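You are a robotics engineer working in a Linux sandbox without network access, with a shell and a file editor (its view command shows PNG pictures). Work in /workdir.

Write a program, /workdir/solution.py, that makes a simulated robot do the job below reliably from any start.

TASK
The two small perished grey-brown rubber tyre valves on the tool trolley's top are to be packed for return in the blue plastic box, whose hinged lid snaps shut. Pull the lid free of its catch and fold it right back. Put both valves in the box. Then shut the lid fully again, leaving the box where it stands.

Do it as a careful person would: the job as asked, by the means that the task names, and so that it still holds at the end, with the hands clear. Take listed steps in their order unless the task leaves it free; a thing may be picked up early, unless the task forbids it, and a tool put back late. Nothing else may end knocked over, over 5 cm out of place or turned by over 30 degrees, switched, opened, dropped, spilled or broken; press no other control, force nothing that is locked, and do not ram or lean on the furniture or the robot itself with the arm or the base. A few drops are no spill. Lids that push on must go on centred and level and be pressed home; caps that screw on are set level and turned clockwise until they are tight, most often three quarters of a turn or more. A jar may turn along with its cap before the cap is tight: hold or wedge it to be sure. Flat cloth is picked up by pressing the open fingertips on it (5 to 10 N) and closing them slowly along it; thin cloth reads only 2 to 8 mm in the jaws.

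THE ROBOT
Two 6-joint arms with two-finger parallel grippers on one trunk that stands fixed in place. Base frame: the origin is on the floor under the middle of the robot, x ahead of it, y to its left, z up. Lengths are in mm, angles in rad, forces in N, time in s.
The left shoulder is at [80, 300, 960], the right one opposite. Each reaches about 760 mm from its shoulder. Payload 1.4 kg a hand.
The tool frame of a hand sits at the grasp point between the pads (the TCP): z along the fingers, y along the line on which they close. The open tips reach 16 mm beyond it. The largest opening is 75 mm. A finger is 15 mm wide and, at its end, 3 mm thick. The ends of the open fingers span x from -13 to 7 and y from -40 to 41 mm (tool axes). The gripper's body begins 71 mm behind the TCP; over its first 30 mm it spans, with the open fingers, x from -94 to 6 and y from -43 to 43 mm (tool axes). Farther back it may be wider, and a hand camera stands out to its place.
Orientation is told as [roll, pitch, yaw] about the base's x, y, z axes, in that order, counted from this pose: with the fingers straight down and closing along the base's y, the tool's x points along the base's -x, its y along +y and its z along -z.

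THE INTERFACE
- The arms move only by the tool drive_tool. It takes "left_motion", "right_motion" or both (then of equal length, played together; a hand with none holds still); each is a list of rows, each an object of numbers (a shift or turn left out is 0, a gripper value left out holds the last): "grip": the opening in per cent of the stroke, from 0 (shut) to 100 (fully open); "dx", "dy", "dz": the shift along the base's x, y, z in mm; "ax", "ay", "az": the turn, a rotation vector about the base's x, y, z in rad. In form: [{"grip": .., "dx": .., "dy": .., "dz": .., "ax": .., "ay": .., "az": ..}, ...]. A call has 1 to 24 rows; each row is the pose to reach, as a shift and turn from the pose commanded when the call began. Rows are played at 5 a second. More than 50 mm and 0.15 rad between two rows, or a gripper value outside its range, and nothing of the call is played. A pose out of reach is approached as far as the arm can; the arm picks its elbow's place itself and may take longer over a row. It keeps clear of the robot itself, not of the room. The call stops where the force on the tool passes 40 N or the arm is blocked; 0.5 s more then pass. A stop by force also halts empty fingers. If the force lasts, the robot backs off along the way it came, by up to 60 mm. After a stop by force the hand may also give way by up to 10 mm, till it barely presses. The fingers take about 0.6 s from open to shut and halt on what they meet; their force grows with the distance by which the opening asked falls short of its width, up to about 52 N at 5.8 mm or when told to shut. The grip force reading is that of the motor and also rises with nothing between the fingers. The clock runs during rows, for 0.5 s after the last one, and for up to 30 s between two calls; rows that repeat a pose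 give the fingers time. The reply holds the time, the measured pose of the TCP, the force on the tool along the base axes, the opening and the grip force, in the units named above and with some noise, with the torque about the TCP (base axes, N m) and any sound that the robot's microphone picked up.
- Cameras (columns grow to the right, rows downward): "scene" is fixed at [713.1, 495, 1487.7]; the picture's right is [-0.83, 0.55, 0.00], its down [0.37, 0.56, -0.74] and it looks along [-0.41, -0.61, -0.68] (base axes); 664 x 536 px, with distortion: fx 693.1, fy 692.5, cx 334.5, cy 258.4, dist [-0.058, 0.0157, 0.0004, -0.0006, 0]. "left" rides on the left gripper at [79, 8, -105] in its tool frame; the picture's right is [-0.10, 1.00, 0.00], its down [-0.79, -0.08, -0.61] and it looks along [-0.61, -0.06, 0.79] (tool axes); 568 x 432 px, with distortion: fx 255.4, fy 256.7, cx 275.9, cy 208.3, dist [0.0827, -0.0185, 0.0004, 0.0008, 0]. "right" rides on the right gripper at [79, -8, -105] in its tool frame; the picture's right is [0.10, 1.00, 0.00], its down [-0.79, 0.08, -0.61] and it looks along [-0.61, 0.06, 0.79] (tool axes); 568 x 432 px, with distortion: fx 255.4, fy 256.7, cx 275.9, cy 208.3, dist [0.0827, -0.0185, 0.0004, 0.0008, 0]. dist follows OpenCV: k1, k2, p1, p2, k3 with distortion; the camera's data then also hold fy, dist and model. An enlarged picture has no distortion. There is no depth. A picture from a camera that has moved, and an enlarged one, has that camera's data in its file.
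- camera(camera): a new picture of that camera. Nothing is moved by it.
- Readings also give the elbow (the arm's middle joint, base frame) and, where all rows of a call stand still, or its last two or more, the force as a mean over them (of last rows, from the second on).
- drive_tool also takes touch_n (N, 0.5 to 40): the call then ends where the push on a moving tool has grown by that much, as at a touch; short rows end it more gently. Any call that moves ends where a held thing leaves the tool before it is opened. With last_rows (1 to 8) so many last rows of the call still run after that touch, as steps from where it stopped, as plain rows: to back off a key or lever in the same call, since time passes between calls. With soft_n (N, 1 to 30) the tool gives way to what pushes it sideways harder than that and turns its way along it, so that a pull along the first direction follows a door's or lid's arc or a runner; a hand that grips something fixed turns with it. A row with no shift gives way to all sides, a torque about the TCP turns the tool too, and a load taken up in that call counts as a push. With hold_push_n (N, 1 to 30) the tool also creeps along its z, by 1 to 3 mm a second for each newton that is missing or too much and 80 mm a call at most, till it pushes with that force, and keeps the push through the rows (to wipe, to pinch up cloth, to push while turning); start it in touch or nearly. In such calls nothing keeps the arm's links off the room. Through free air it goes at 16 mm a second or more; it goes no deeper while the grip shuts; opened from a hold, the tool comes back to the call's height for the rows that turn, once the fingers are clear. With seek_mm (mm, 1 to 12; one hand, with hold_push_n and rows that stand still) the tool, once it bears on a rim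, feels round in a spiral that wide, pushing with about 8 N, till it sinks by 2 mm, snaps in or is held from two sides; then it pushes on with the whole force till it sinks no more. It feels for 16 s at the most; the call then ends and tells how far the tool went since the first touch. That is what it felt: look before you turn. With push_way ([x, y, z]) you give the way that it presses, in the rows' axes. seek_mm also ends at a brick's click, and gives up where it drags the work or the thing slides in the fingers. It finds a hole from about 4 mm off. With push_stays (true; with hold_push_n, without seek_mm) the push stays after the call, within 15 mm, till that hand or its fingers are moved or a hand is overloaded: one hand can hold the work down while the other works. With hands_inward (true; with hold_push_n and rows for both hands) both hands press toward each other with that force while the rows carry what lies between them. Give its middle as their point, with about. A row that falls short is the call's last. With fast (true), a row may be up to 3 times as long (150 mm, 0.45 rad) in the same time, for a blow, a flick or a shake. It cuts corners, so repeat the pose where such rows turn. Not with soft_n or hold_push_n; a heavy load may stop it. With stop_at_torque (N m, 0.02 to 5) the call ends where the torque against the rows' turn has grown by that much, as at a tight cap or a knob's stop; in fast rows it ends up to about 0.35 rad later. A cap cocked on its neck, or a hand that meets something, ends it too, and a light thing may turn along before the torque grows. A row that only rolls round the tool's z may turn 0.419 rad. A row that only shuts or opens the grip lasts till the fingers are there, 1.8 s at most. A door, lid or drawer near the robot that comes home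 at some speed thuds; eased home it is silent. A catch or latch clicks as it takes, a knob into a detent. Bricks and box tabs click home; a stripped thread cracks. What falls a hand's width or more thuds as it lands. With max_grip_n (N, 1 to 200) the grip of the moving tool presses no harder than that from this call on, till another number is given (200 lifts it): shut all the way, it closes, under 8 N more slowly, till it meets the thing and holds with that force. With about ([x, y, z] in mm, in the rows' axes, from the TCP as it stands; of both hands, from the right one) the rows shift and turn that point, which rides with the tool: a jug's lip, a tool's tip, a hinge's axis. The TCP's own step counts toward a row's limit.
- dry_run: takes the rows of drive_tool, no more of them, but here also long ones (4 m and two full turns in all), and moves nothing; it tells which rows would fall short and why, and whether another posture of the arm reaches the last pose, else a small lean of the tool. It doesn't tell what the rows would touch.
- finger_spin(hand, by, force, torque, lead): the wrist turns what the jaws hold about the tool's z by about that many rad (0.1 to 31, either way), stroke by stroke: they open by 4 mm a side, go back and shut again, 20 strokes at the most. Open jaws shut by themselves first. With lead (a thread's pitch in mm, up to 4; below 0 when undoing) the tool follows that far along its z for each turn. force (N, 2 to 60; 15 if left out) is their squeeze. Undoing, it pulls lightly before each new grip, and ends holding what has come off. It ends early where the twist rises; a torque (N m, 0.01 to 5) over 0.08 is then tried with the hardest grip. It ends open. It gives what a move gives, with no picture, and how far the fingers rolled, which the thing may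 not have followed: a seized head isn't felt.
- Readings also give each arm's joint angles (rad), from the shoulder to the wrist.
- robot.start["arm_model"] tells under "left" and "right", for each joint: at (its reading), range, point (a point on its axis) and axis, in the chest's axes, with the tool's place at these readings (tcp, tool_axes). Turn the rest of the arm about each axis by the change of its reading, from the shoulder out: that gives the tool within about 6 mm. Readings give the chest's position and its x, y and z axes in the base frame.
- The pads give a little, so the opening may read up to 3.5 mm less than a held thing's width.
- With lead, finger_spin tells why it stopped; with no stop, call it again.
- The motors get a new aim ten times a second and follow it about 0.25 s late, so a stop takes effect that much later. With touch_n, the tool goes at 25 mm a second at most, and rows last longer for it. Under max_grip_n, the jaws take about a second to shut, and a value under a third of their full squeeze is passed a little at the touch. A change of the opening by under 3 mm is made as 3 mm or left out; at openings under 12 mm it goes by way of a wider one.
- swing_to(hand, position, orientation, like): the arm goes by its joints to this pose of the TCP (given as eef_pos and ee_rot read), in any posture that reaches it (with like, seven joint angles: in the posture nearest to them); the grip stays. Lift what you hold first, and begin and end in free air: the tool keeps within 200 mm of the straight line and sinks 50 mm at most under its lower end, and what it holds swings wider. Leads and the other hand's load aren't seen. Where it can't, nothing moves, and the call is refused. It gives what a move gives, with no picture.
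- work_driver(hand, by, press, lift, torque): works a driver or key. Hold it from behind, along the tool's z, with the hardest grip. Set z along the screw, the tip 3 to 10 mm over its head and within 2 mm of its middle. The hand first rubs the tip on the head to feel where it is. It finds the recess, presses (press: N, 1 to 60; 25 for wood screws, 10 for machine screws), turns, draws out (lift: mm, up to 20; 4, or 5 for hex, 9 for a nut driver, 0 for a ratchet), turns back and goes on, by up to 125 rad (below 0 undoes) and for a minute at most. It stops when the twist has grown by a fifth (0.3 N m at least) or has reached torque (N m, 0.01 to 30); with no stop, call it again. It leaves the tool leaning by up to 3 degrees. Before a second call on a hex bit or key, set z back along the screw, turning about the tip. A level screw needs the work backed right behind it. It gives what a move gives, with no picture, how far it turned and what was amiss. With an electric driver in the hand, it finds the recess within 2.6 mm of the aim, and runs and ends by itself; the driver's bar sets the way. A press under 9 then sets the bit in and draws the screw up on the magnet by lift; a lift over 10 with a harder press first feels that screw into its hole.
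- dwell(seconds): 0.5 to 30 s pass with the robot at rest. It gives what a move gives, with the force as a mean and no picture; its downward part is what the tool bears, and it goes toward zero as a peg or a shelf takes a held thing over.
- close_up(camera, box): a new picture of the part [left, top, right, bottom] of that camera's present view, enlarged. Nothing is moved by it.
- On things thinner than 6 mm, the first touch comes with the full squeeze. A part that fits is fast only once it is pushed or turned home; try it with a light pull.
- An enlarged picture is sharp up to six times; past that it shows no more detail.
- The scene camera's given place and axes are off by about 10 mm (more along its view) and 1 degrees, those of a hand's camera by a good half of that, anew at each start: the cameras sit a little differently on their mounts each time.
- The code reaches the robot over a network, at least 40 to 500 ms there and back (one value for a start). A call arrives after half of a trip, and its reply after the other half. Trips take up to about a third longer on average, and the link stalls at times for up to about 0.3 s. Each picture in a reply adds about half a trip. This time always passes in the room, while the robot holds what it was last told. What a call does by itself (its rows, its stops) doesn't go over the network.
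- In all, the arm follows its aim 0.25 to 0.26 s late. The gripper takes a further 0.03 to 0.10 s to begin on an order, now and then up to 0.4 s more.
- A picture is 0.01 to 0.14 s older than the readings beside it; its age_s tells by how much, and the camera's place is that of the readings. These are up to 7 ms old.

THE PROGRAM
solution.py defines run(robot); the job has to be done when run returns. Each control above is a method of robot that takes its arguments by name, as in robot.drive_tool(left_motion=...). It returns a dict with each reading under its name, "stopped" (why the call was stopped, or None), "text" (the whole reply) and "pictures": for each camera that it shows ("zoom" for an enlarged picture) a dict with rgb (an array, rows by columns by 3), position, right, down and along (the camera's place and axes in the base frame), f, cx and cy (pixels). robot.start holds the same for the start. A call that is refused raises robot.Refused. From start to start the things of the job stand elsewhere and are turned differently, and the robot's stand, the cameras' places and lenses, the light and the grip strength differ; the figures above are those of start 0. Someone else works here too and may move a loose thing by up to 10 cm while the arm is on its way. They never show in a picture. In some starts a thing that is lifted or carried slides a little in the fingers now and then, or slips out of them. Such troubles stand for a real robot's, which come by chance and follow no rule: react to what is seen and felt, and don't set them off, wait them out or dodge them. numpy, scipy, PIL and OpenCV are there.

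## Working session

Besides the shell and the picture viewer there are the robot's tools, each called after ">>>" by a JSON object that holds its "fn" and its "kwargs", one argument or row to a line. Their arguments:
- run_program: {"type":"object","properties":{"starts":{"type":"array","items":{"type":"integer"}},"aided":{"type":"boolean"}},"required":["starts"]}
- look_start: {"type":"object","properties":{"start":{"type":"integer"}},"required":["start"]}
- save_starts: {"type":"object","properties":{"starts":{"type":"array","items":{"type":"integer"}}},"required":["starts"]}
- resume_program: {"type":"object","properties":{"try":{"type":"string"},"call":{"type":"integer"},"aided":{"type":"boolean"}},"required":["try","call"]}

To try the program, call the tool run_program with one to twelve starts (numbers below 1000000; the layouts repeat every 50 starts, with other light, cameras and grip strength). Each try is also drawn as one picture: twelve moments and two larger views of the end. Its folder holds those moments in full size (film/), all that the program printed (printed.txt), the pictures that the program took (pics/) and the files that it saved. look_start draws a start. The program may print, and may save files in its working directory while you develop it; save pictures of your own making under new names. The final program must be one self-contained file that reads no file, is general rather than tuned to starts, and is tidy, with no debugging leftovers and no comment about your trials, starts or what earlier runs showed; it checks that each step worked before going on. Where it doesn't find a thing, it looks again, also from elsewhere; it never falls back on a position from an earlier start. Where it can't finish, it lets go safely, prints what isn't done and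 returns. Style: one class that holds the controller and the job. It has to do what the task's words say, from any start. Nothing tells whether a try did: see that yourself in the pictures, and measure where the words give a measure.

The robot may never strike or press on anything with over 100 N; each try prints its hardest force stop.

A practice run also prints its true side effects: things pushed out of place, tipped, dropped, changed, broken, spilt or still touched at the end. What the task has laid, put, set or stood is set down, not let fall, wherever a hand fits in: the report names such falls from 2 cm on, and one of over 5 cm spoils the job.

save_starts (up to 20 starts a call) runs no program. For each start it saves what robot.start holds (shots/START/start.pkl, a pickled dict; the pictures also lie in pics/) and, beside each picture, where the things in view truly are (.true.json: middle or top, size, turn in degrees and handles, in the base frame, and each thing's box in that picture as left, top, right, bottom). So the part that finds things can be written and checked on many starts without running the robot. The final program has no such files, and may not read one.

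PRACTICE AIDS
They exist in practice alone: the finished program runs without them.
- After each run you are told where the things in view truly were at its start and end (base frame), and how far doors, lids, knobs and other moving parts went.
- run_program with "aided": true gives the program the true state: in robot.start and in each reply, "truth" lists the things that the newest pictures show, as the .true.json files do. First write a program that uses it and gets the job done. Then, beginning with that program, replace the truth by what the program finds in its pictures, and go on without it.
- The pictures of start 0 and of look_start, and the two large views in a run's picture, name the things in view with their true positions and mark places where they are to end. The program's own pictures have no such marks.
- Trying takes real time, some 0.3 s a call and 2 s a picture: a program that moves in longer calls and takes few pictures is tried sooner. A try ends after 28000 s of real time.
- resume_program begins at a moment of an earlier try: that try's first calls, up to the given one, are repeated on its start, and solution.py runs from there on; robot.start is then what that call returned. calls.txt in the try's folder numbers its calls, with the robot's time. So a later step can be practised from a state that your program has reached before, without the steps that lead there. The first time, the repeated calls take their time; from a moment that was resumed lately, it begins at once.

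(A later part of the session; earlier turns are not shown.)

```bash
cd /workdir; cat src/40_carry.py src/50_lid.py
```

```text
    # ------------------------------------------------------------------ sliding the box

    def least_tilt(self, hand, place):
        """How far the fingers have to point outward for their tips to reach a place."""
        foot = self.arm[hand]['points'][0]
        key = int(norm(place[:2] - foot[:2]) // 10 + 1) * 10, int(place[2] // 20 + 1) * 20
        if key not in self.tilts:
            at = (foot[0] + key[0], foot[1], key[1])
            self.tilts[key] = next((tilt for tilt in range(-24, 90, 3) if all(
                self.solve(hand, pointing(at, 0, tilt, roll), self.state, margin=0.06)[1] < 1 for roll in (0, 90))), 120)
        return self.tilts[key]

    def within_reach(self, hand, T, point=TIP):
        """The pose, tipped outward about a point of the fingers as far as the arm needs it."""
        place = apply(T, point)
        outward = turn('z', heading(place - self.arm[hand]['points'][0]))
        direction = outward[:3, :3].T @ T[:3, 2]
        lack = self.least_tilt(hand, place) + 4 - np.degrees(np.arctan2(direction[0], -direction[2]))
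        return shift(*place) @ outward @ turn('y', -max(lack, 0)) @ inv(outward) @ shift(*-place) @ T

    def prong(self, hand, spot, hold, away=0.0, up=0.0):
        """Pose of a hand whose shut fingers touch a wall of the box, and the wall's normal. A hold
        names the left hand's wall by its heading, and how far off their middles the walls are touched."""
        side, along = hold
        sign, frame = 1 if hand == LEFT else -1, flat(spot) @ turn('z', side)
        depth, length = (107, 32) if side % 180 else (73, 62)
        place, normal = apply(frame, (sign * (depth + away), along * length, 48 + up)), sign * frame[:3, 0]
        T = self.within_reach(hand, pointing(place, heading(normal) + 180, 20, sign * 90))
        slope = np.radians(20) + np.arcsin(T[:3, 2] @ normal)
        return shift(*normal * 20 * np.tan(max(slope, 0))) @ T, normal

    def can_squeeze(self, spot, hold):
        for hand in self.arm:
            (T, normal), hover = self.prong(hand, spot, hold), self.prong(hand, spot, hold, 22, 45)[0]
            if T[:3, 2] @ normal > 0.25 or self.clearance(T, box=False) < 10:
                return False
            if not (self.reaches(hand, T, 0.04) and self.reaches(hand, hover, 0.02)):
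                return False
        return True

    @staticmethod
    def way(start, end):
        steps = int(np.ceil(max(norm(end[:2] - start[:2]) / 14, abs(end[2] - start[2]) / 6)))
        return list(np.linspace(start, end, steps + 1)[1:])

    def stroke(self, route):
        """The hold by which the box can be slid farthest along a route, and that part of the route."""
        options = []
        for hold in itertools.product((0, 90, 180, 270), (0, 1)):
            usable = list(itertools.takewhile(lambda spot: self.can_squeeze(spot, hold), route))
            askew = abs(wrap(route[len(usable) // 2][2] + hold[0] - 85))
            options.append((len(usable) * (1 - 0.4 * hold[1]), -askew, hold, usable))
        return max(options, key=lambda option: option[:2])[2:]

    def slide(self, hold, route):
        """Takes the box between the fingertips of both hands and slides it along a route."""
        def stage(hand, spot, force=0.0, away=0.0, up=0.0):
            T, normal = self.prong(hand, spot, hold, away, up)
            return T, -force * normal

        if not self.approach(route[0], {hand: stage(hand, route[0], 0, 22, 60)[0] for hand in self.arm}, {LEFT: 0, RIGHT: 0}):
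            return
        beyond = route[-1] + np.clip(route[-1] - route[max(len(route) - 4, 0)], -TRAIL, TRAIL)
        rows = {hand: [stage(hand, route[0], 0, *at) for at in ((22, 30), (22, 0), (14, 0), (7, 0))]
                + [stage(hand, route[0], force) for force in (0, 1.5, 3, SQUEEZE)]
                + [stage(hand, spot, SQUEEZE) for spot in route + [beyond] * 3]
                + [stage(hand, (route[-1] + beyond) / 2, force) for force in (3, 1.5, 0)]
                + [stage(hand, route[-1], 0, *at) for at in ((10, 0), (22, 0), (22, 30), (22, 60))] for hand in self.arm}
        self.press(rows)
        self.suppose(route[-1], (12, 12, 8))
        if not self.glance(LEFT, RIGHT):
            self.locate()

    def bring(self, goal, pivot, arrived):
        """Slides the box toward a spot until arrived says so, turning it where pivot has room for that."""
        for _ in range(9):
            spot = self.state[BOX].copy()
            left_to_turn = wrap(goal[2] - spot[2])
            if arrived(spot):
                return True
            corners = [spot, np.r_[goal[:2], spot[2] + left_to_turn]]
            if abs(left_to_turn) > 15:
                corners[1:1] = np.r_[pivot, spot[2]], np.r_[pivot, spot[2] + left_to_turn]
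            route = [spot] + [step for a, b in zip(corners, corners[1:]) for step in self.way(a, b)]
            hold, usable = self.stroke(route)
            if len(usable) < 2:
                break
            self.slide(hold, usable)
        return arrived(self.state[BOX])

    # ------------------------------------------------------------------ the lid

    def peg(self, spot, x=-70.0, z=-4.0):
        """Pose of the left hand that stands on the mat behind the box as a stop for it."""
        T = self.within_reach(LEFT, pointing(apply(flat(spot), (x, 0, z)), spot[2], 18, 180, PEG_TIP), PEG_TIP)
        return shift(z=abs(T[2, 1]) * (PEG_GAP / 2 + 3)) @ T

    def pry(self, spot, x, z, tilt, gap=0.0):
        """Pose of the right hand that points at the box's front with one finger over the other,
        by the tip of the lower one."""
        return pointing(apply(flat(spot), (x, 0, z)), spot[2] + 180, tilt, -90, TIP - (0, gap / 2, 0))

    def under_lid(self, spot, angle, gap=0.0):
        """Pose of the right hand on whose lower finger the lid rests at an angle."""
        depth = 43 + 26 * np.tan(np.radians(np.clip(angle, 8, 52) - 8))
        return pointing(apply(flat(spot) @ swing_of(angle), (42, 0, depth)), spot[2] + np.interp(angle, (25, 75), (180, 160)),
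                        np.interp(angle, (5, 15), (79, 84)), -90, TIP - (0, gap / 2, 0))

    def behind_lid(self, spot, angle):
        """Pose of the left hand whose shut fingers touch the lid's outside at an angle."""
        place = apply(flat(spot) @ swing_of(angle), (30, 0, 75))
        return self.within_reach(LEFT, pointing(place, spot[2], 38, 90))

    def before_seam(self, spot, back=0.0):
        return self.pry(spot, 95 + back, 45, 72)

    def can_work(self, spot, spare=0):
        """Whether both hands can get at a box that stands at this spot, if asked with room to spare."""
        tips, margin = apply(flat(spot), [(-77, -25, 0), (-77, 25, 0), (-90, 0, 0)]), 0.04 + 0.08 * spare
        poses = [(RIGHT, self.before_seam(spot, 12 * spare)), (RIGHT, self.pry(spot, 40, PRY_HEIGHT, 88)),
                 (RIGHT, self.under_lid(spot, 76, FORK_GAP)), (LEFT, self.peg(spot)), (LEFT, self.behind_lid(spot, 115))]
        return (abs(wrap(spot[2] + 112)) < 19 and norm(spot[:2] - self.arm[RIGHT]['points'][0][:2]) < 668 - 14 * spare
                and self.on_map(self.off_low, tips).min() > 12 + 10 * spare and abs(poses[3][1][2, 1]) < 0.4 - margin
                and all(self.room(apply(T, hand_points(0)[1]), box=False) > -4 and self.reaches(hand, T, margin)
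                        for hand, T in poses))

    def work_spot(self):
        """The nearest spot at which the box has room to be turned and the hands can open it."""
        now, places = self.state[BOX], GRID[::2, ::2].reshape(-1, 2)
        room = self.on_map(self.off_low, places)
        costs = norm(places - now[:2], axis=1) + 8 * np.maximum(128 - room, 0)
        for index in np.argsort(np.where(room > 80, costs, np.inf))[:min(400, (room > 80).sum())]:
            for facing in (-108, -116, -124):
                if self.can_work(np.r_[places[index], facing], spare=1):
                    return np.r_[places[index], facing]
        raise Failed('there is no room to open the box')

    def present_box(self):
        """Turns the box's tab toward the right hand, unless it is within reach as it stands."""
        if not self.can_work(self.state[BOX]):
            goal = self.work_spot()
            self.pivot = goal[:2]
            if not self.bring(goal, self.pivot, lambda spot: near(spot, goal, 10) or self.can_work(spot)):
                raise Failed('the box could not be turned within reach of the hands')

    def stand_peg(self):
        """Puts the left fingertips on the mat behind the box and the right ones before its front."""
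        for _ in range(3):
            self.present_box()
            spot = self.state[BOX].copy()
            if self.approach(spot, {LEFT: self.peg(spot, -96, 56), RIGHT: self.pry(spot, 98, 90, 55)}, {LEFT: PEG_GAP, RIGHT: 0}):
                break
        else:
            raise Failed('the hands could not be placed at the box')
        spot = self.state[BOX].copy()
        if not self.move(LEFT, self.peg(spot, -75.5, 10), stride=20, within=2):
            raise Failed('the left hand was stopped behind the box')
        self.press({LEFT: [(self.peg(spot, -68.5, -6), -force * UP) for force in np.linspace(0, PEG_LOAD, 6)]})
        self.jostled(3)
        return self.tool(LEFT)

    def lift_peg(self, peg):
        spot = self.state[BOX].copy()
        x = apply(inv(flat(spot)) @ self.tool(LEFT), PEG_TIP)[0]
        way = (4, 10), (12, 36), (22, 66), (32, 100), (42, 135), (52, 170), (62, 205), (70, 235)
        self.press({LEFT: [(peg, -force * UP) for force in (12, 0)]
                    + [(self.peg(spot, x - back, up), np.zeros(3)) for back, up in way]})

    def seam(self, view):
        """The width of the dark gap between box and lid in a view of the box's front."""
        heights, places = np.arange(28, 66, 0.25), np.arange(-72, -40, 4)
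        points = apply(self.box(), block((69.4,), places, heights)).reshape(len(places), -1, 3)
        lines = self.sample(dict(view, hidden=np.zeros_like(view['hidden'])), points, view['rgb'][..., 2])
        lines = lines[np.isfinite(lines).all(1)]
        if len(lines) < 2:
            raise Failed("the lid's seam could not be seen")
        walls = np.minimum(np.median(lines[:, :40], axis=1), np.median(lines[:, -32:], axis=1))
        return 0.25 * np.median((lines < 0.65 * walls[:, None]).sum(1))

    def face_seam(self):
        """Looks at the box's front from close by and tells whether the lid is off its catch."""
        self.move(RIGHT, self.before_seam(self.state[BOX]), stride=20)
        view = self.picture(RIGHT)
        self.lid = AJAR if self.seam(view) > 4.5 else 0.0
        self.explain(view, self.lid)
        return self.lid == AJAR

    def tips(self, spot, gap=0.0):
        """Where the right fingertips are in the box frame: their middle or, given their gap, the lower one."""
        return apply(inv(flat(spot)) @ self.tool(RIGHT), TIP - (0, gap / 2, 0))

    def lean(self, spot, peg, steps, gap=0.0):
        """Pushes the box against the peg with the right fingertips, in steps of
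        (retreat, height, tilt, force). The push aims at the hinge, where the peg bears."""
        front, (x, _, height) = flat(spot)[:3, 0], self.tips(spot)
        rows = {LEFT: [], RIGHT: []}
        for back, z, tilt, force in steps:
            slope = (min(height - gap / 3, z) - 41) / 143
            rows[RIGHT].append((self.pry(spot, x + back, z, tilt), -force * (front + slope * UP)))
            rows[LEFT].append((peg, (2 + 0.45 * force) * front - PEG_LOAD * UP))
        return self.press(rows, {RIGHT: gap}, rest=2) and self.tips(spot)[0] > 15

    def spring_catch(self, peg, push):
        """The box is too light to stay down when its tab is pulled. So it is pressed against the peg,
        a little tipped, for the lower finger to hold its wall while the upper one lifts the tab.
        Tells whether this went through without a stop."""
        spot = self.state[BOX].copy()
        self.move(RIGHT, self.pry(spot, 90, 37, 70), self.pry(spot, 78, 37, 70), stride=8, gap=0, within=1.5)
        way = (73, 37), (69, 37), (65, 38), (62, 40), (59, 43), (56, 46)
        done = self.press({RIGHT: [(self.pry(spot, x, z, 71), np.zeros(3)) for x, z in way]})
        for step in (0, 44, 74, 3), (-2, 52, 78, 6), (-3, 66, 84, 7):
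            done = done and self.lean(spot, peg, [step])
        z, lack = PRY_HEIGHT + 10, 0.0
        for wanted in (6, 7, 18, push - 2, push):
            aim, force = z, min(wanted + lack, push + 5)
            done = done and self.lean(spot, peg, [(0, aim, 90, force)])
            z += 0.5 * (PRY_HEIGHT - self.tips(spot)[2])
            lack = np.clip(lack + 0.7 * (wanted - norm(self.now['right_wrist_force'])), 0, 6)
        done = done and self.lean(spot, peg, [(0, aim - 6, 90, force)], PRY_GAP)
        down = (1, 70, 87, 22), (2, 63, 84, 14), (4, 56, 81, 8), (6, 50, 78, 5), (8, 45, 75, 3), (10, 41, 72, 2), (12, 39, 70, 0)
        done = done and self.lean(spot, peg, down, PRY_GAP)
        x, _, z = self.tips(spot)
        self.move(RIGHT, self.pry(spot, max(x, 60) + 16, max(z - 3, 39), 70), stride=8)
        self.state[BOX][:2] += flat(spot)[:2, 0] * np.clip(x - 64, -25, 0)
        self.jostled(6)
        return done

    def slip_under(self):
        """Slides the lower right finger into the gap under the lid; tells whether it is seen to be in."""
        bias = -1.0
        for height in (47.5, 45.5, 49.5, 43.5, 51.5):
            spot, z = self.state[BOX].copy(), height + bias
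            self.move(RIGHT, self.pry(spot, 84, z, 80, FORK_GAP), stride=10, gap=FORK_GAP)
            self.move(RIGHT, self.pry(spot, 75, z, 80, FORK_GAP), stride=4, within=1.2)
            self.press({RIGHT: [(self.pry(spot, x, z, 80, FORK_GAP), np.zeros(3)) for x in (71, 67, 63, 59, 55, 52)]})
            self.jostled(4)
            self.explain(self.picture(RIGHT), AJAR)
            x, _, reached = self.tips(self.state[BOX], FORK_GAP)
            if x < 60:
                return self.move(RIGHT, self.pry(self.state[BOX], 42, 54, 80, FORK_GAP), stride=5)
            bias = np.clip(z - reached, -3, 3)
        self.move(RIGHT, self.pry(self.state[BOX], 92, 50, 76, FORK_GAP), stride=10)
        return False

    def raise_lid(self):
        """Frees the lid of its catch and folds it back."""
        peg = self.stand_peg()
        free = self.face_seam()
        for _ in range(3):
            if not free:
                self.push = np.clip(self.push + (3 if self.spring_catch(peg, self.push) else -1.5), 26, 34)
                free = self.face_seam()
        if free and self.slip_under():
            self.lift_peg(peg)
            spot = self.state[BOX].copy()
            self.move(RIGHT, *[self.under_lid(spot, angle, FORK_GAP) for angle in np.arange(10, 90, 4.3)])
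            self.move(RIGHT, self.under_lid(spot, 60, FORK_GAP), self.pry(spot, 60, 160, 80, FORK_GAP))
        else:
            self.lift_peg(peg)
        self.jostled(12)

    def tip_lid_back(self):
        """Pushes a lid that stands about upright over to its stop."""
        spot = self.state[BOX].copy()
        poses = [self.within_reach(LEFT, pointing(apply(flat(spot), (x, 0, z)), spot[2] + 180, 0, -90))
                 for x, z in ((40, 230), (40, 145), (-85, 160), (-20, 230))]
        self.travel({LEFT: poses[0]}, {LEFT: 0})
        self.move(LEFT, *poses[1:], stride=14)
        self.jostled(8)

    def open_lid(self):
        for _ in range(3):
            if self.lid < 50:
                self.raise_lid()
                self.locate(LID_RESTS)
            if 50 < self.lid < WIDE_OPEN:
                self.tip_lid_back()
                self.locate(LID_RESTS)
            if self.lid == WIDE_OPEN:
                return
        raise Failed('the lid could not be opened')

    def lower_lid(self):
        """Tips the lid forward with the left hand and lets it down on the right hand's fingers."""
        spot = self.state[BOX].copy()
        cushioned = self.reaches(RIGHT, self.before_seam(spot), 0.02, -10) and self.reaches(RIGHT, self.under_lid(spot, 52), 0.02)
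        self.travel({LEFT: shift(z=110) @ self.behind_lid(spot, 122)}, {LEFT: 0})
        if cushioned:
            self.travel({RIGHT: self.pry(spot, 50, 160, 80)}, {RIGHT: 0})
            self.move(RIGHT, self.under_lid(spot, 52))
        self.move(LEFT, *[self.behind_lid(spot, angle) for angle in (118, 111, 104, 97, 90, 84, 78, 73, 68, 64, 60, 57)],
                  shift(z=30) @ self.behind_lid(spot, 75), shift(z=90) @ self.behind_lid(spot, 75), stride=20)
        if cushioned:
            self.move(RIGHT, *[self.under_lid(spot, angle) for angle in (44, 36, 28, 20, 14, 9, 6)], self.pry(spot, 60, 53, 78),
                      self.pry(spot, 80, 52, 78), self.pry(spot, 92, 55, 74), self.pry(spot, 98, 90, 55), stride=12)
        self.jostled(8)

    def thumb(self, height):
        """Pose of the left hand whose shut fingers point down at the lid, near its front."""
        place = apply(self.box(), (46, 0, height))
        return self.within_reach(LEFT, pointing(place, heading(place - self.arm[LEFT]['points'][0]), 0))

    def press_lid(self):
        """Presses the lid down ever harder until its catch is heard; tells whether it was."""
        self.travel({LEFT: self.thumb(125)}, {LEFT: 0})
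        self.move(LEFT, self.thumb(82), stride=12)
        for force in (8, 16, 24, 30, 35):
            pressed = self.press({LEFT: [(self.thumb(72), -share * force * UP) for share in (0.8, 1)]})
            clicked = 'click' in self.now['text']
            if clicked or not pressed:
                break
        self.press({LEFT: [(self.thumb(height), -lighter * UP) for height, lighter in ((72, 4), (85, 0), (105, 0), (135, 0))]})
        self.jostled(4)
        return clicked

    def close_lid(self):
        """Lowers the lid and presses it home, until its seam is seen to be tight."""
        for _ in range(5):
            if self.lid > 50:
                self.lower_lid()
            elif self.lid:
                if not self.reaches(RIGHT, self.before_seam(self.state[BOX]), 0.02, -10):
                    self.present_box()
                self.press_lid()
                self.travel({LEFT: self.thumb(220), RIGHT: self.pry(self.state[BOX], 98, 90, 55)}, {RIGHT: 0})
                if self.glance(LEFT, RIGHT) and not self.face_seam():
                    return
            else:
                return
            self.locate(LID_RESTS)
            self.lid = self.lid or AJAR
        raise Failed('it is not seen to be on its catch')
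```

```bash
cd /workdir; cat src/60_valves.py src/70_job.py; cat dev.py; cat tmp/sum.sh tmp/lg.sh
```

```text
    # ------------------------------------------------------------------ the valves

    def loose_valves(self, view):
        """The spots of the valves on the mat in a view: the middle of a pale cone and the heading of the green cap on it."""
        colour = np.log(cv2.GaussianBlur(view['rgb'].astype(np.float32), (0, 0), 0.7) + 12)
        rows, columns = view['hidden'].shape
        colour -= np.median(colour[-rows // 8:, 2 * columns // 5:3 * columns // 5], axis=(0, 1))
        green = colour[..., 1] - colour[..., ::2].max(2)
        labels, count = ndimage.label(ndimage.binary_opening((green > 0.07) & ~view['hidden'], np.ones((2, 2))))
        found = []
        for label in range(1, count + 1):
            cap = self.on_plane(view, np.argwhere(labels == label)[:, ::-1], VALVE_RADIUS)
            if not (4 < np.ptp(cap, axis=0).max() < 26 and self.on_map(self.top, cap.mean(0)[None]) > 0.5):
                continue
            frames = [shift(*cap.mean(0)) @ turn('z', facing) @ shift(along, across)
                      for facing in range(0, 360, 4) for along in (-26, -23.5, -21) for across in (-1.5, 0, 1.5)]
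            cone, around = (self.sample(view, np.array([apply(T, points) for T in frames]), colour[..., 0])
                            for points in (CONE, AROUND_CONE))
            seen = (np.isnan(cone).mean(1) < 0.2) & (np.isnan(around).mean(1) < 0.6)
            if not seen.any():
                continue
            best = np.flatnonzero(seen)[np.argmax(np.nanmean(cone[seen], axis=1) - np.nanmean(around[seen], axis=1))]
            contrast = np.nanpercentile(cone[best], 30) - np.nanpercentile(around[best], 60)
            warmth = np.nanmedian(self.sample(view, apply(frames[best], CONE), colour[..., 0] - colour[..., 2]))
            found.append((contrast, warmth, np.r_[frames[best][:2, 3], heading(frames[best][:2, 0])]))
        valves = []
        for contrast, warmth, spot in sorted(found, key=lambda entry: -entry[0]):
            if contrast > 0.15 and -0.1 < warmth < 0.45 and all(norm(spot[:2] - other[:2]) > 10 for other in valves):
                valves.append(spot)
        return [valve for valve in valves if beside_box(apply(inv(self.box()), (*valve[:2], MAT))) > 0]

    def boxed_valves(self, view):
        """The places of the valves against the box's blue inside in a view; two that touch make a large patch."""
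        red, green, blue = cv2.GaussianBlur(view['rgb'].astype(np.float32), (0, 0), 0.7).transpose(2, 0, 1)
        inside = self.cover(view, [apply(self.box(), outline(7, BRIM))]) & ~view['hidden']
        labels, count = ndimage.label(inside & (blue < np.minimum(1.15 * np.maximum(red, green), 230)))
        places = []
        for label in range(1, count + 1):
            patch = self.on_plane(view, np.argwhere(labels == label)[:, ::-1], FLOOR + VALVE_RADIUS)
            area = len(patch) * (apply(inv(self.eye(view)), patch.mean(0))[2] / view['K'][0, 0]) ** 2
            places += [patch.mean(0)] * np.searchsorted((100, 690), area)
        return places

    def packed_valves(self, expected):
        """The valves that lie in the box; it is looked into from several sides till as many are seen as expected."""
        packed = self.boxed_valves(self.locate())
        for roll, tilt in ((-60, 0), (60, 0), (-100, 16), (100, 16)):
            if len(packed) >= expected:
                break
            self.park(RIGHT)
            view = self.look(LEFT, apply(self.box(), (0, 0, FLOOR)), 330, roll, tilt)
            if self.explain(view, self.lid) > GOOD_FIT:
                packed = max(packed, self.boxed_valves(view), key=len)
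        return packed

    def search_valves(self):
        """Looks over the trolley until valves are seen outside the box, first where the survey saw any.
        That view also brings the map up to date around them."""
        seen = [valve[:2] for view in self.views[::-1] for valve in self.loose_valves(view)]
        middle = GRID[self.top].mean(0)
        places = seen[:1] + [middle + step for step in ((-50, -160), (60, -160), (-90, -20), (70, 0), (-120, -270), (80, -280))]
        self.park(LEFT)
        for roll, place in itertools.product((-50, 40), places):
            view = self.look(RIGHT, (*place, MAT), 340, roll)
            valves = self.loose_valves(view)
            if valves:
                own = np.min([norm(GRID - valve[:2], axis=2) for valve in valves], axis=0) < 38
                self.off_low = ndimage.distance_transform_edt((self.off_low > 0) | own) * CELL
                self.votes = self.votes / 2 + self.against_mat(view, self.bare_mat())
                self.chart_bottle()
                return valves
        return []

    def poised(self, place, posture):
        """Pose of the right hand that pinches at a place. Its posture is the outward and the sideways
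        tilt of the fingers, and their roll."""
        outward, sideways, roll = posture
        return (shift(*place) @ turn('z', heading(place - self.arm[RIGHT]['points'][0])) @ turn('y', -outward)
                @ turn('x', sideways) @ pointing((0, 0, 0), 0, 0, roll, PINCH))

    def postures(self, place, step):
        least = max(self.least_tilt(RIGHT, place) - 3, -8)
        return map(np.array, itertools.product(least + np.array([0, 6, 14]), range(-36, 37, step), range(-108, 109, step)))

    def grasp_for(self, valves, tried):
        """The valve, and the posture, that give the most level and the roomiest grasp."""
        options, fingers = [], hand_points(PICK_GAP)[0]
        tips = fingers[fingers[:, 2] > -5]
        for valve in valves:
            place, axis = np.r_[valve[:2], MAT + VALVE_RADIUS], flat(valve)[:3, 0]
            others = [apply(flat(other) @ shift(z=VALVE_RADIUS), VALVE) for other in valves if other is not valve]
            for posture in self.postures(place, 6):
                T = self.poised(place, posture)
                askew, slope = abs(T[:3, 1] @ axis), abs(T[2, 1])
                if askew > 0.35:
                    continue
                room = min(self.clearance(shift(*-back * T[:3, 2]) @ T, PICK_GAP, sink=40) for back in (0, 50))
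                elbowed = min([norm(apply(T, tips)[:, None] - other, axis=2).min() for other in others] + [8])
                stale = sum(norm(posture - old) < 25 and near(valve, spot, 12) for spot, old in tried)
                options.append((max(28 - room, 0) + max(12 - room, 0) * 3 + 8 - elbowed + 35 * slope + 25 * askew
                                + 10 * (1 + T[2, 2]) + 15 * stale, valve, posture, T))
        for _, valve, posture, T in sorted(options, key=lambda option: option[0]):
            if self.reaches(RIGHT, T, 0.04) and self.reaches(RIGHT, shift(z=50) @ T, 0.0):
                return valve, posture
        raise Failed('a valve lies out of reach')

    def berth_for(self, posture, packed):
        """The place in the box, and the posture, at which the held valve is let go low and about level."""
        options, lowest = [], np.vstack([self.held, *hand_parts(RELEASE_GAP)[:2]])
        for x, y in itertools.product((-25, 0, 25), (-55, -20, 20, 55)):
            place = apply(self.box(), (x, y, FLOOR))
            crowded = sum(max(55 - norm(place[:2] - valve[:2]), 0) for valve in packed)
            for new in self.postures(place, 18):
                T = self.poised(place, new)
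                height = place[2] - apply(T, lowest)[:, 2].min()
                cost = height + crowded + 0.4 * np.ptp(apply(T, self.held)[:, 2]) + 0.02 * abs(new - posture).sum()
                options += [(cost + more - 0.6 * room, room, place + (height + more) * UP, new)
                            for more in (0, 5, 10, 16, 24) for room in (7, 15)]
        for _, room, place, new in sorted(options, key=lambda option: option[0]):
            T = self.poised(place, new)
            if self.clearance(T, RELEASE_GAP, sink=40) > room and self.reaches(RIGHT, T, 0.04):
                return place, new
        raise Failed('the inside of the box is out of reach')

    def holding(self):
        if self.gap(RIGHT) < 3:
            self.held = None
        return self.held is not None

    def pick_valve(self, valves, tried):
        """Takes one of the valves between the right fingers; returns the place and posture of the grasp."""
        for _ in range(3):
            planned, posture = self.grasp_for(valves, tried)
            T = self.poised(np.r_[planned[:2], MAT + VALVE_RADIUS], posture)
            self.travel({RIGHT: T @ shift(z=-65)}, {RIGHT: PICK_GAP})
            valves = self.loose_valves(self.picture(RIGHT))
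            valve = next((valve for valve in valves if near(valve, planned, 26)), None)
            if valve is not None or not valves:
                break
        tried.append((planned, posture))
        if valve is None:
            return None
        place = np.r_[valve[:2], MAT + VALVE_RADIUS]
        T = self.poised(place, posture)
        if self.move(RIGHT, T @ shift(z=-40), T @ shift(z=-20), stride=12, within=1.5) and self.press(
                {RIGHT: [(T @ shift(z=-back), -force * UP) for back, force in ((13, 0), (6, 0), (0, 0), (0, 2.5))]}):
            self.press({RIGHT: [(T, -4 * UP)]}, {RIGHT: 0}, rest=6, max_grip_n=25)
            self.held = apply(inv(T) @ flat(valve) @ shift(z=VALVE_RADIUS), VALVE)
        self.press({RIGHT: [(shift(z=up) @ T @ shift(z=-up), np.zeros(3)) for up in (0, 5, 10, 15)]})
        if self.holding():
            return place, posture
        self.move(RIGHT, shift(z=30) @ T @ shift(z=-60))
        return None

    def carry(self, start, end):
        """Carries the valve from over one place and posture to over another, as low as the things allow."""
        steps = int(max(norm(end[0] - start[0]) / 22, abs(end[1] - start[1]).max() / 4)) + 2
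        routes = []
        for height in (BRIM + 9, 110, TALL + 30):
            route = []
            for share in np.linspace(0, 1, steps):
                place = start[0] + share * (end[0] - start[0])
                posture = start[1] + np.clip(1.4 * share - 0.3, 0, 1) * (end[1] - start[1])
                posture[0] = max(posture[0], self.least_tilt(RIGHT, np.r_[place[:2], MAT + height + 10]) + 2)
                T = self.poised(place, posture)
                route.append(shift(z=MAT + height - apply(T, self.held)[:, 2].min()) @ T)
            routes.append((min(*[self.clearance(T, 16) for T in route], 5), -height, route))
        return self.move(RIGHT, *max(routes, key=lambda option: option[:2])[2], stride=24)

    def release(self, T):
        """Lowers the held valve to a pose, lets go of it and draws the fingers back."""
        self.move(RIGHT, shift(z=12) @ T, stride=14)
        if self.holding():
            self.move(RIGHT, T, stride=5, rest=1)
        self.held = None
        self.press({RIGHT: [(T, np.zeros(3))]}, {RIGHT: RELEASE_GAP}, rest=2, max_grip_n=200)
        self.move(RIGHT, T @ shift(z=-25), shift(z=85) @ T @ shift(z=-40), stride=14)

    def lay_valve(self, grasp, packed):
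        """Sets the held valve down in the box, which the left camera watches meanwhile."""
        for _ in range(3):
            spot, berth = self.state[BOX].copy(), self.berth_for(grasp[1], packed)
            arrived = self.carry(grasp, berth)
            if not self.holding():
                self.move(RIGHT, shift(z=70) @ self.tool(RIGHT))
                return
            view = self.picture(LEFT)
            if self.explain(view, self.lid) < GOOD_FIT:
                self.recognise(view, self.lid, [spot[2]])
            if arrived and near(self.state[BOX], spot, 16):
                self.release(self.poised(*berth))
                return
            grasp = apply(self.tool(RIGHT), PINCH), berth[1]
        raise Failed('a valve could not be brought over the box')

    def pack_valves(self):
        packed, tried = [], []
        for _ in range(9):
            valves = self.search_valves()
            grasp = self.pick_valve(valves, tried) if valves else None
            if grasp:
                self.lay_valve(grasp, packed)
            if grasp or not valves:
                packed = self.packed_valves(len(packed) + 1)
            if len(packed) >= 2:
                return
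            if not valves:
                break
        raise Failed(f'{len(packed)} of 2 are seen in the box')

    # ------------------------------------------------------------------ the job

    def put_back(self):
        """Slides the box back to where it stood, if the work has moved it."""
        for tolerance in (14, 18, 25, 32) if self.touched else ():
            home = self.home()
            if near(self.state[BOX], home, tolerance):
                return
            if tolerance == 32 or self.lid > AJAR:
                raise Failed(f'it is {norm(self.state[BOX][:2] - home[:2]):.0f} mm and '
                             f'{abs(wrap(self.state[BOX][2] - home[2])):.0f} degrees off')
            self.bring(home, home[:2] if self.pivot is None else self.pivot, lambda spot: near(spot, home, 12))

    def let_go(self):
        """Sets down what is held and takes the hands off the things."""
        if self.holding():
            T = self.tool(RIGHT)
            self.release(shift(z=MAT + FLOOR - apply(T, self.held)[:, 2].min()) @ T)
        for hand in (RIGHT, LEFT):
            T = self.tool(hand)
            if T[2, 3] < MAT + TALL:
                self.move(hand, T @ shift(z=-30), shift(z=100) @ T @ shift(z=-30))

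    def attempt(self, what, *steps):
        try:
            for step in steps:
                step()
            return True
        except (Failed, self.robot.Refused) as reason:
            print(f'Not done: {what} ({reason}).')
            self.aim = {hand: self.reading(hand) for hand in self.arm}
            self.let_go()
            return False

    def work(self):
        if self.attempt('the whole job', self.wake, self.survey):
            if self.attempt('opening the lid and packing the valves', self.open_lid):
                self.attempt('packing both valves', self.pack_valves)
            self.attempt('shutting the lid', self.close_lid)
            self.attempt('leaving the box where it stood', self.put_back)
        self.park(LEFT, RIGHT)


def run(robot):
    ValvePacker(robot).work()
"""development wrapper: logs calls, saves pictures and truth"""
import pickle, numpy as np, cv2, traceback
from job import *
np.set_printoptions(precision=1,suppress=True,linewidth=200)
class Spy:
    def __init__(s,robot): s._r=robot; s.start=robot.start; s.Refused=robot.Refused; s.n=0; s.truth=robot.start.get('truth'); s.last=dict(robot.start); s.tag=''; s.log=[]
    def __getattr__(s,name):
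        def call(**kw):
            r=getattr(s._r,name)(**kw); s.n+=1
            if name!='dry_run': s.last.update(r)
            if r.get('truth'): s.truth=r['truth']
            if name in('camera','close_up'):
                P=r['pictures']; P=P.get('zoom') or P[kw['camera']]
                nm='p%03d_%s%s'%(s.n,kw['camera'][0],s.tag)
                Q=dict(P); Q['rgb']=cv2.imencode('.png',P['rgb'][...,::-1])[1].tobytes()
                pickle.dump((Q,{k:v for k,v in s.last.items() if k not in('pictures','text')},kw),open(nm+'.pkl','wb'))
            else:
                if name=='drive_tool': pickle.dump((s.n,kw,{k:v for k,v in r.items() if k not in('pictures','truth')}),open('drives.pkl','ab'))
                extra=[l[:150] for l in r['text'].split('\n') if l and not l.startswith(('left_','right_','left joints','right joints','chest','clock','stops so far'))]
                if extra or r['stopped']: print('   !! call',s.n,extra or r['stopped'])
            return r
        return call
def load(f):
    P,now,kw=pickle.load(open(f,'rb')); P['rgb']=cv2.imdecode(np.frombuffer(P['rgb'],np.uint8),1)[...,::-1].copy(); return P,now,kw
def things(truth,name): return [t for t in truth or [] if t['name']==name and 'centre' in t]
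def true_spot(truth):
    b=things(truth,'lunch box')
    return np.array([*b[0]['centre'][:2],wrap(b[0]['yaw']-90)]) if b else None
def state(truth):
    b=things(truth,'lunch box'); l=things(truth,'lunch box lid')
    return 'BOX %s tilt %s LID %s'%(true_spot(truth),[t['tilt'] for t in b],[t['now'] for t in l])
def dump(s,name,**kw):
    d={k:v for k,v in s.__dict__.items() if k not in('robot','now','views','arm') and not callable(v)}; d.update(kw); pickle.dump(d,open(name,'wb'))
def chart_image(s):
    im=np.dstack([np.clip(s.off_low*2,0,255)*(s.off_low>0)+40*(s.off_low>0)]*3).clip(0,255).astype(np.uint8); im[s.off_tall<=0]=(0,0,255)
    im=cv2.resize(im,None,fx=2,fy=2,interpolation=cv2.INTER_NEAREST)
    px=lambda p:np.round(((np.array(p)[...,:2]-GRID[0,0])/CELL+.5)*2).astype(np.int32)[...,::-1]
    cv2.polylines(im,[px(apply(s.box(),outline(0,0)))],True,(255,100,0)); cv2.circle(im,px(apply(s.box(),(75,0,0))).tolist(),3,(255,100,0))
    return im,px
import sys,contextlib
def logged(f):
    def run(robot):
        out=sys.stdout
        with open('log.txt','w') as log, contextlib.redirect_stdout(log):
            try: f(Spy(robot))
            except Exception as e:
                traceback.print_exc(limit=-3,file=log,chain=False); tb=traceback.extract_tb(e.__traceback__)[-1]; print('EXC',repr(e)[:200],tb.name,tb.lineno,file=out)
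    return run
def note(*a):
    print(*a); print(*a,file=sys.__stdout__)
def trace(s,r,*names):
    """logs entry and exit of methods with the true state"""
    import functools
    for nm in names:
        def wrapf(f,nm=nm):
            def g(*a,**k):
                out=f(*a,**k); dump(s,'st_%d.pkl'%r.n,call=r.n) if nm in('locate','face_seam','slide') else 0; ts=true_spot(r.truth); e=None if ts is None else s.state[BOX]-ts
                if e is not None: e[2]=wrap(e[2])
                ar=[np.round(x,1).tolist() if isinstance(x,(np.ndarray,float)) and np.size(x)<4 else x if isinstance(x,(int,str,tuple)) else '.' for x in a]
                print('[%d t%d] %s%s -> %s | est err %s sd %s | %s'%(r.n,s.now['clock'],nm,ar,out if isinstance(out,(bool,int,float,np.bool_)) or (isinstance(out,np.ndarray) and out.size<4) else '',e,np.sqrt(np.diag(s.spread)[BOX]),state(r.truth))); return out
            return g
        setattr(s,nm,wrapf(getattr(s,nm)))
def hands(s,spot):
    B=inv(flat(spot)); R=B@s.tool(RIGHT); L=B@s.tool(LEFT); n=s.now
    return 'R tip %s th %.0f gap %.1f F %s | L tip %s F %s'%(apply(R,TIP),np.degrees(np.arccos(-R[2,2])),s.gap(RIGHT),B[:3,:3]@n['right_wrist_force'],apply(L,PEG_TIP),B[:3,:3]@n['left_wrist_force'])
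def restore(s,name):
    d=pickle.load(open(name,'rb')); s.__dict__.update(d); s.state=s.state[:33]; s.spread=s.spread[:33,:33]; return d
def maker(r):
    if 'arm_model' not in r.start: r.start=dict(r.start,arm_model=pickle.load(open('/workdir/shots/0/start.pkl','rb'))['arm_model'])
    return ValvePacker(r)
lid=lambda r:(things(r.truth,'lunch box lid') or [dict(now=-99)])[0]['now']
def watch(s,r,*names):
    """logs both hands after each of these methods"""
    for nm in names:
        def wrapf(f,nm=nm):
            def g(*a,**k):
                out=f(*a,**k); print(r.n,nm,np.round(a[2][-1]).tolist() if nm=='lean' else '',out if isinstance(out,bool) else '',hands(s,s.state[BOX]),state(r.truth)); return out
            return g
        setattr(s,nm,wrapf(getattr(s,nm)))
def valves(truth): return [np.round([*t['centre'],t['yaw'],t['tilt']]).astype(int).tolist() for t in things(truth,'perished snap-in valve')]
def instrument(s,r):
    trace(s,r,'survey','slide','locate','work_spot','stand_peg','face_seam','spring_catch','slip_under','raise_lid','tip_lid_back','lower_lid','press_lid','home')
    watch(s,r,'lean')
    def wrapf(nm,show):
        f=getattr(s,nm)
        def g(*a,**k):
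            out=f(*a,**k); print('[%d] %s'%(r.n,nm),show(a,out),'gap %.1f'%s.gap(RIGHT),'V',valves(r.truth)); return out
        setattr(s,nm,g)
    rd=lambda x:np.round(x).astype(int).tolist()
    wrapf('search_valves',lambda a,o:[rd(v) for v in o]); wrapf('packed_valves',lambda a,o:[rd(v) for v in o])
    wrapf('pick_valve',lambda a,o:o and [rd(v) for v in o]); wrapf('berth_for',lambda a,o:[rd(apply(inv(s.box()),o[0])),rd(o[1])])
    wrapf('carry',lambda a,o:o); wrapf('release',lambda a,o:'')
    cb=s.chart_bottle
    def chart_bottle(): cb(); s.bottles=getattr(s,'bottles',[])+[GRID.reshape(-1,2)[s.off_tall.argmin()].astype(int).tolist()]
    s.chart_bottle=chart_bottle
    f=s.attempt
    def attempt(what,*steps):
        ok=f(what,*steps); dump(s,'s_%s.pkl'%what.split()[0],call=r.n)
        print('==',what,ok,r.n,s.bottles[2:] if what[0] in 'tp' and hasattr(s,'bottles') else '')
        if not ok: print('FAILED',what,r.n,file=sys.__stdout__)
        return ok
    s.attempt=attempt
def full(r):
    s=maker(r); instrument(s,r); s.work(); note('end',r.n,state(r.truth))

_scene={}
def zoom(s,r,half=130):
    if not _scene: _scene.update(r.camera(camera='scene')['pictures']['scene'])
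    P=_scene; A=np.c_[P['right'],P['down'],P['along']]; l=(np.r_[s.state[BOX][:2],840]-P['position'])@A; u,v=l[:2]/l[2]*P['f']+(P['cx'],P['cy'])
    u=np.clip(u,half,663-half); v=np.clip(v,half,535-half)
    r.close_up(camera='scene',box=[int(u-half),int(v-half),int(u+half),int(v+half*.7)])
#!/bin/bash
# short account of the runs of a batch
for d in /workdir/runs/$1_*; do b=$(basename $d); echo "--- $b"; ./lg.sh $b | grep -v " lean " | grep -E "!!|Not done|slide|spring|slip_under|raise_lid|tip_lid|lower_lid|press_lid|pick_valve|packed_v|work_spot|Error|^end" | grep -v "heard: click" | sed -E 's/ sd \[[^]]*\]//; s/ tilt \[0\]//; s/ t[0-9]+\]/]/; s/ V \[\[.*//; s/\| err [^|]*\|//; s/, .\.\x27//' | cut -c1-${C:-110}; done
#!/bin/bash
sed -E 's/R tip//; s/gap 0.0//; s/\.0,/,/g; s/ +/ /g; s/\[ /[/g; s/\. / /g; s/\.\]/]/g; s/\| L tip/|L/; s/est err/err/; s/ -> \|/ |/; s/-> True/ok/; s/ True / /' /workdir/runs/$1/log.txt | cut -c1-${W:-175}
```

```bash
cd /workdir; ls runs/059_start77 runs/059_start77/film | head -80; cat tmp/i2.py; cat tmp/r3.py; cat tmp/g2.py
```

```text
runs/059_start77:
calls.txt
drives.pkl
film
film.png
log.txt
p002_l.pkl
p003_r.pkl
p005_l.pkl
p006_r.pkl
p009_l.pkl
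p012_l.pkl
p014_l.pkl
p016_l.pkl
p018_l.pkl
p020_l.pkl
p022_l.pkl
p025_r.pkl
p027_r.pkl
p029_r.pkl
p031_r.pkl
p034_l.pkl
p036_l.pkl
p037_r.pkl
p040_l.pkl
p041_r.pkl
p044_l.pkl
p047_l.pkl
p050_l.pkl
p053_l.pkl
p056_l.pkl
pics
printed.txt
s_leaving.pkl
s_opening.pkl
s_shutting.pkl
s_the.pkl
solution.py
st_34.pkl
st_44.pkl

runs/059_start77/film:
00_0s.png
01_6s.png
02_19s.png
03_25s.png
04_41s.png
05_48s.png
06_62s.png
07_75s.png
08_91s.png
09_97s.png
10_111s.png
11_111s.png
from r3 import *
def drives(run):
    D={}
    with open('../runs/%s/drives.pkl'%run,'rb') as f:
        try:
            while 1: n,kw,r=pickle.load(f); D[n]=(kw,r)
        except EOFError: return D
if __name__=='__main__':
  for run,ns,bottle in(('054_start61',(48,50,52,53,56,60,63,67,69,102,104,106,109,171),(570,-245)),('054_start55',(53,55,56,60,66,69,73),(570,-245)),('054_start52',(229,237,240),(470,-295))):
    s=ValvePacker(Fake(0)); restore(s,'../runs/'+run+'/s_opening.pkl'); D=drives(run)
    for n in ns:
        if n not in D: continue
        s.now.update(D[n][1]); T,P,A=s.chain(RIGHT,s.joints(RIGHT),s.state)
        seg=np.linspace(P[2],P[3],50); seg=seg[seg[:,2]<1010]
        print(run[-2:],n,'j4',P[3].round(),'j5',P[4].round(),'j6',P[5].round(),'d',[round(norm(p[:2]-bottle)-36) for p in P[3:]],round(norm(seg[:,:2]-bottle,axis=1).min()-36) if len(seg) else '',[l[10:48] for l in D[n][1]['text'].split('\n') if 'leant' in l])
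  a=s.arm[RIGHT]; print(a['points'].round(),a['axes'].round(2).tolist(),a['tool'][:3,3]); print(apply(inv(a['tool']),a['points']).round())
from off import *
def get(a,S):
    d,n=a.split(':'); f=glob.glob('../runs/%s/p%03d_*.pkl'%(d,int(n)))[0]; P,now,kw=load(f)
    s=ValvePacker(Fake(0)); restore(s,'../runs/'+S); s.now.update(now); return s,s.view_from(kw['camera'],P),now
if __name__=='__main__':
  for a in '050_start78:27 050_start78:24 050_start78:22 050_start78:43 047_start78:21 047_start78:25 049_start78:22 049_start78:24 048_start78:37'.split():
    s,v,now=get(a,'050_start78/s3.pkl'); s.state[BOX]=true_spot(now['truth'])+(0,4,0); s.jostled(5); out=[]
    for ang in(0,2.6,6,9,12,15,18,21,24):
        q=s.explain(v,ang,learn=False); out.append('%.2f/%.2f'%(q,v['close']))
    print(a,state(now['truth'])[-22:],*out)
  s,v,now=get('050_start78:37','050_start78/s3.pkl'); s.jostled(15)
  for ang in(0,2.6,55,62,70,78,85,105):
    t=time.time(); q=s.explain(v,ang,learn=False); print(ang,'%.2f/%.2f'%(q,v['close']),end='; ')
  print(time.time()-t)
from off import *
ims=[]
for a in sys.argv[1:]:
    d,n=a.split(':'); f=glob.glob('../runs/%s/p%03d_*.pkl'%(d,int(n)))[0]; P,now,kw=load(f); im=P['rgb'][...,::-1]
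    if os.environ.get('CROP'): im=cv2.resize(im[110:250,220:360],None,fx=3,fy=3,interpolation=cv2.INTER_CUBIC)
    else: im=cv2.resize(im,None,fx=.75,fy=.75,interpolation=cv2.INTER_AREA)
    ims.append(label(im,a[-8:]))
sheet(ims,4)
```

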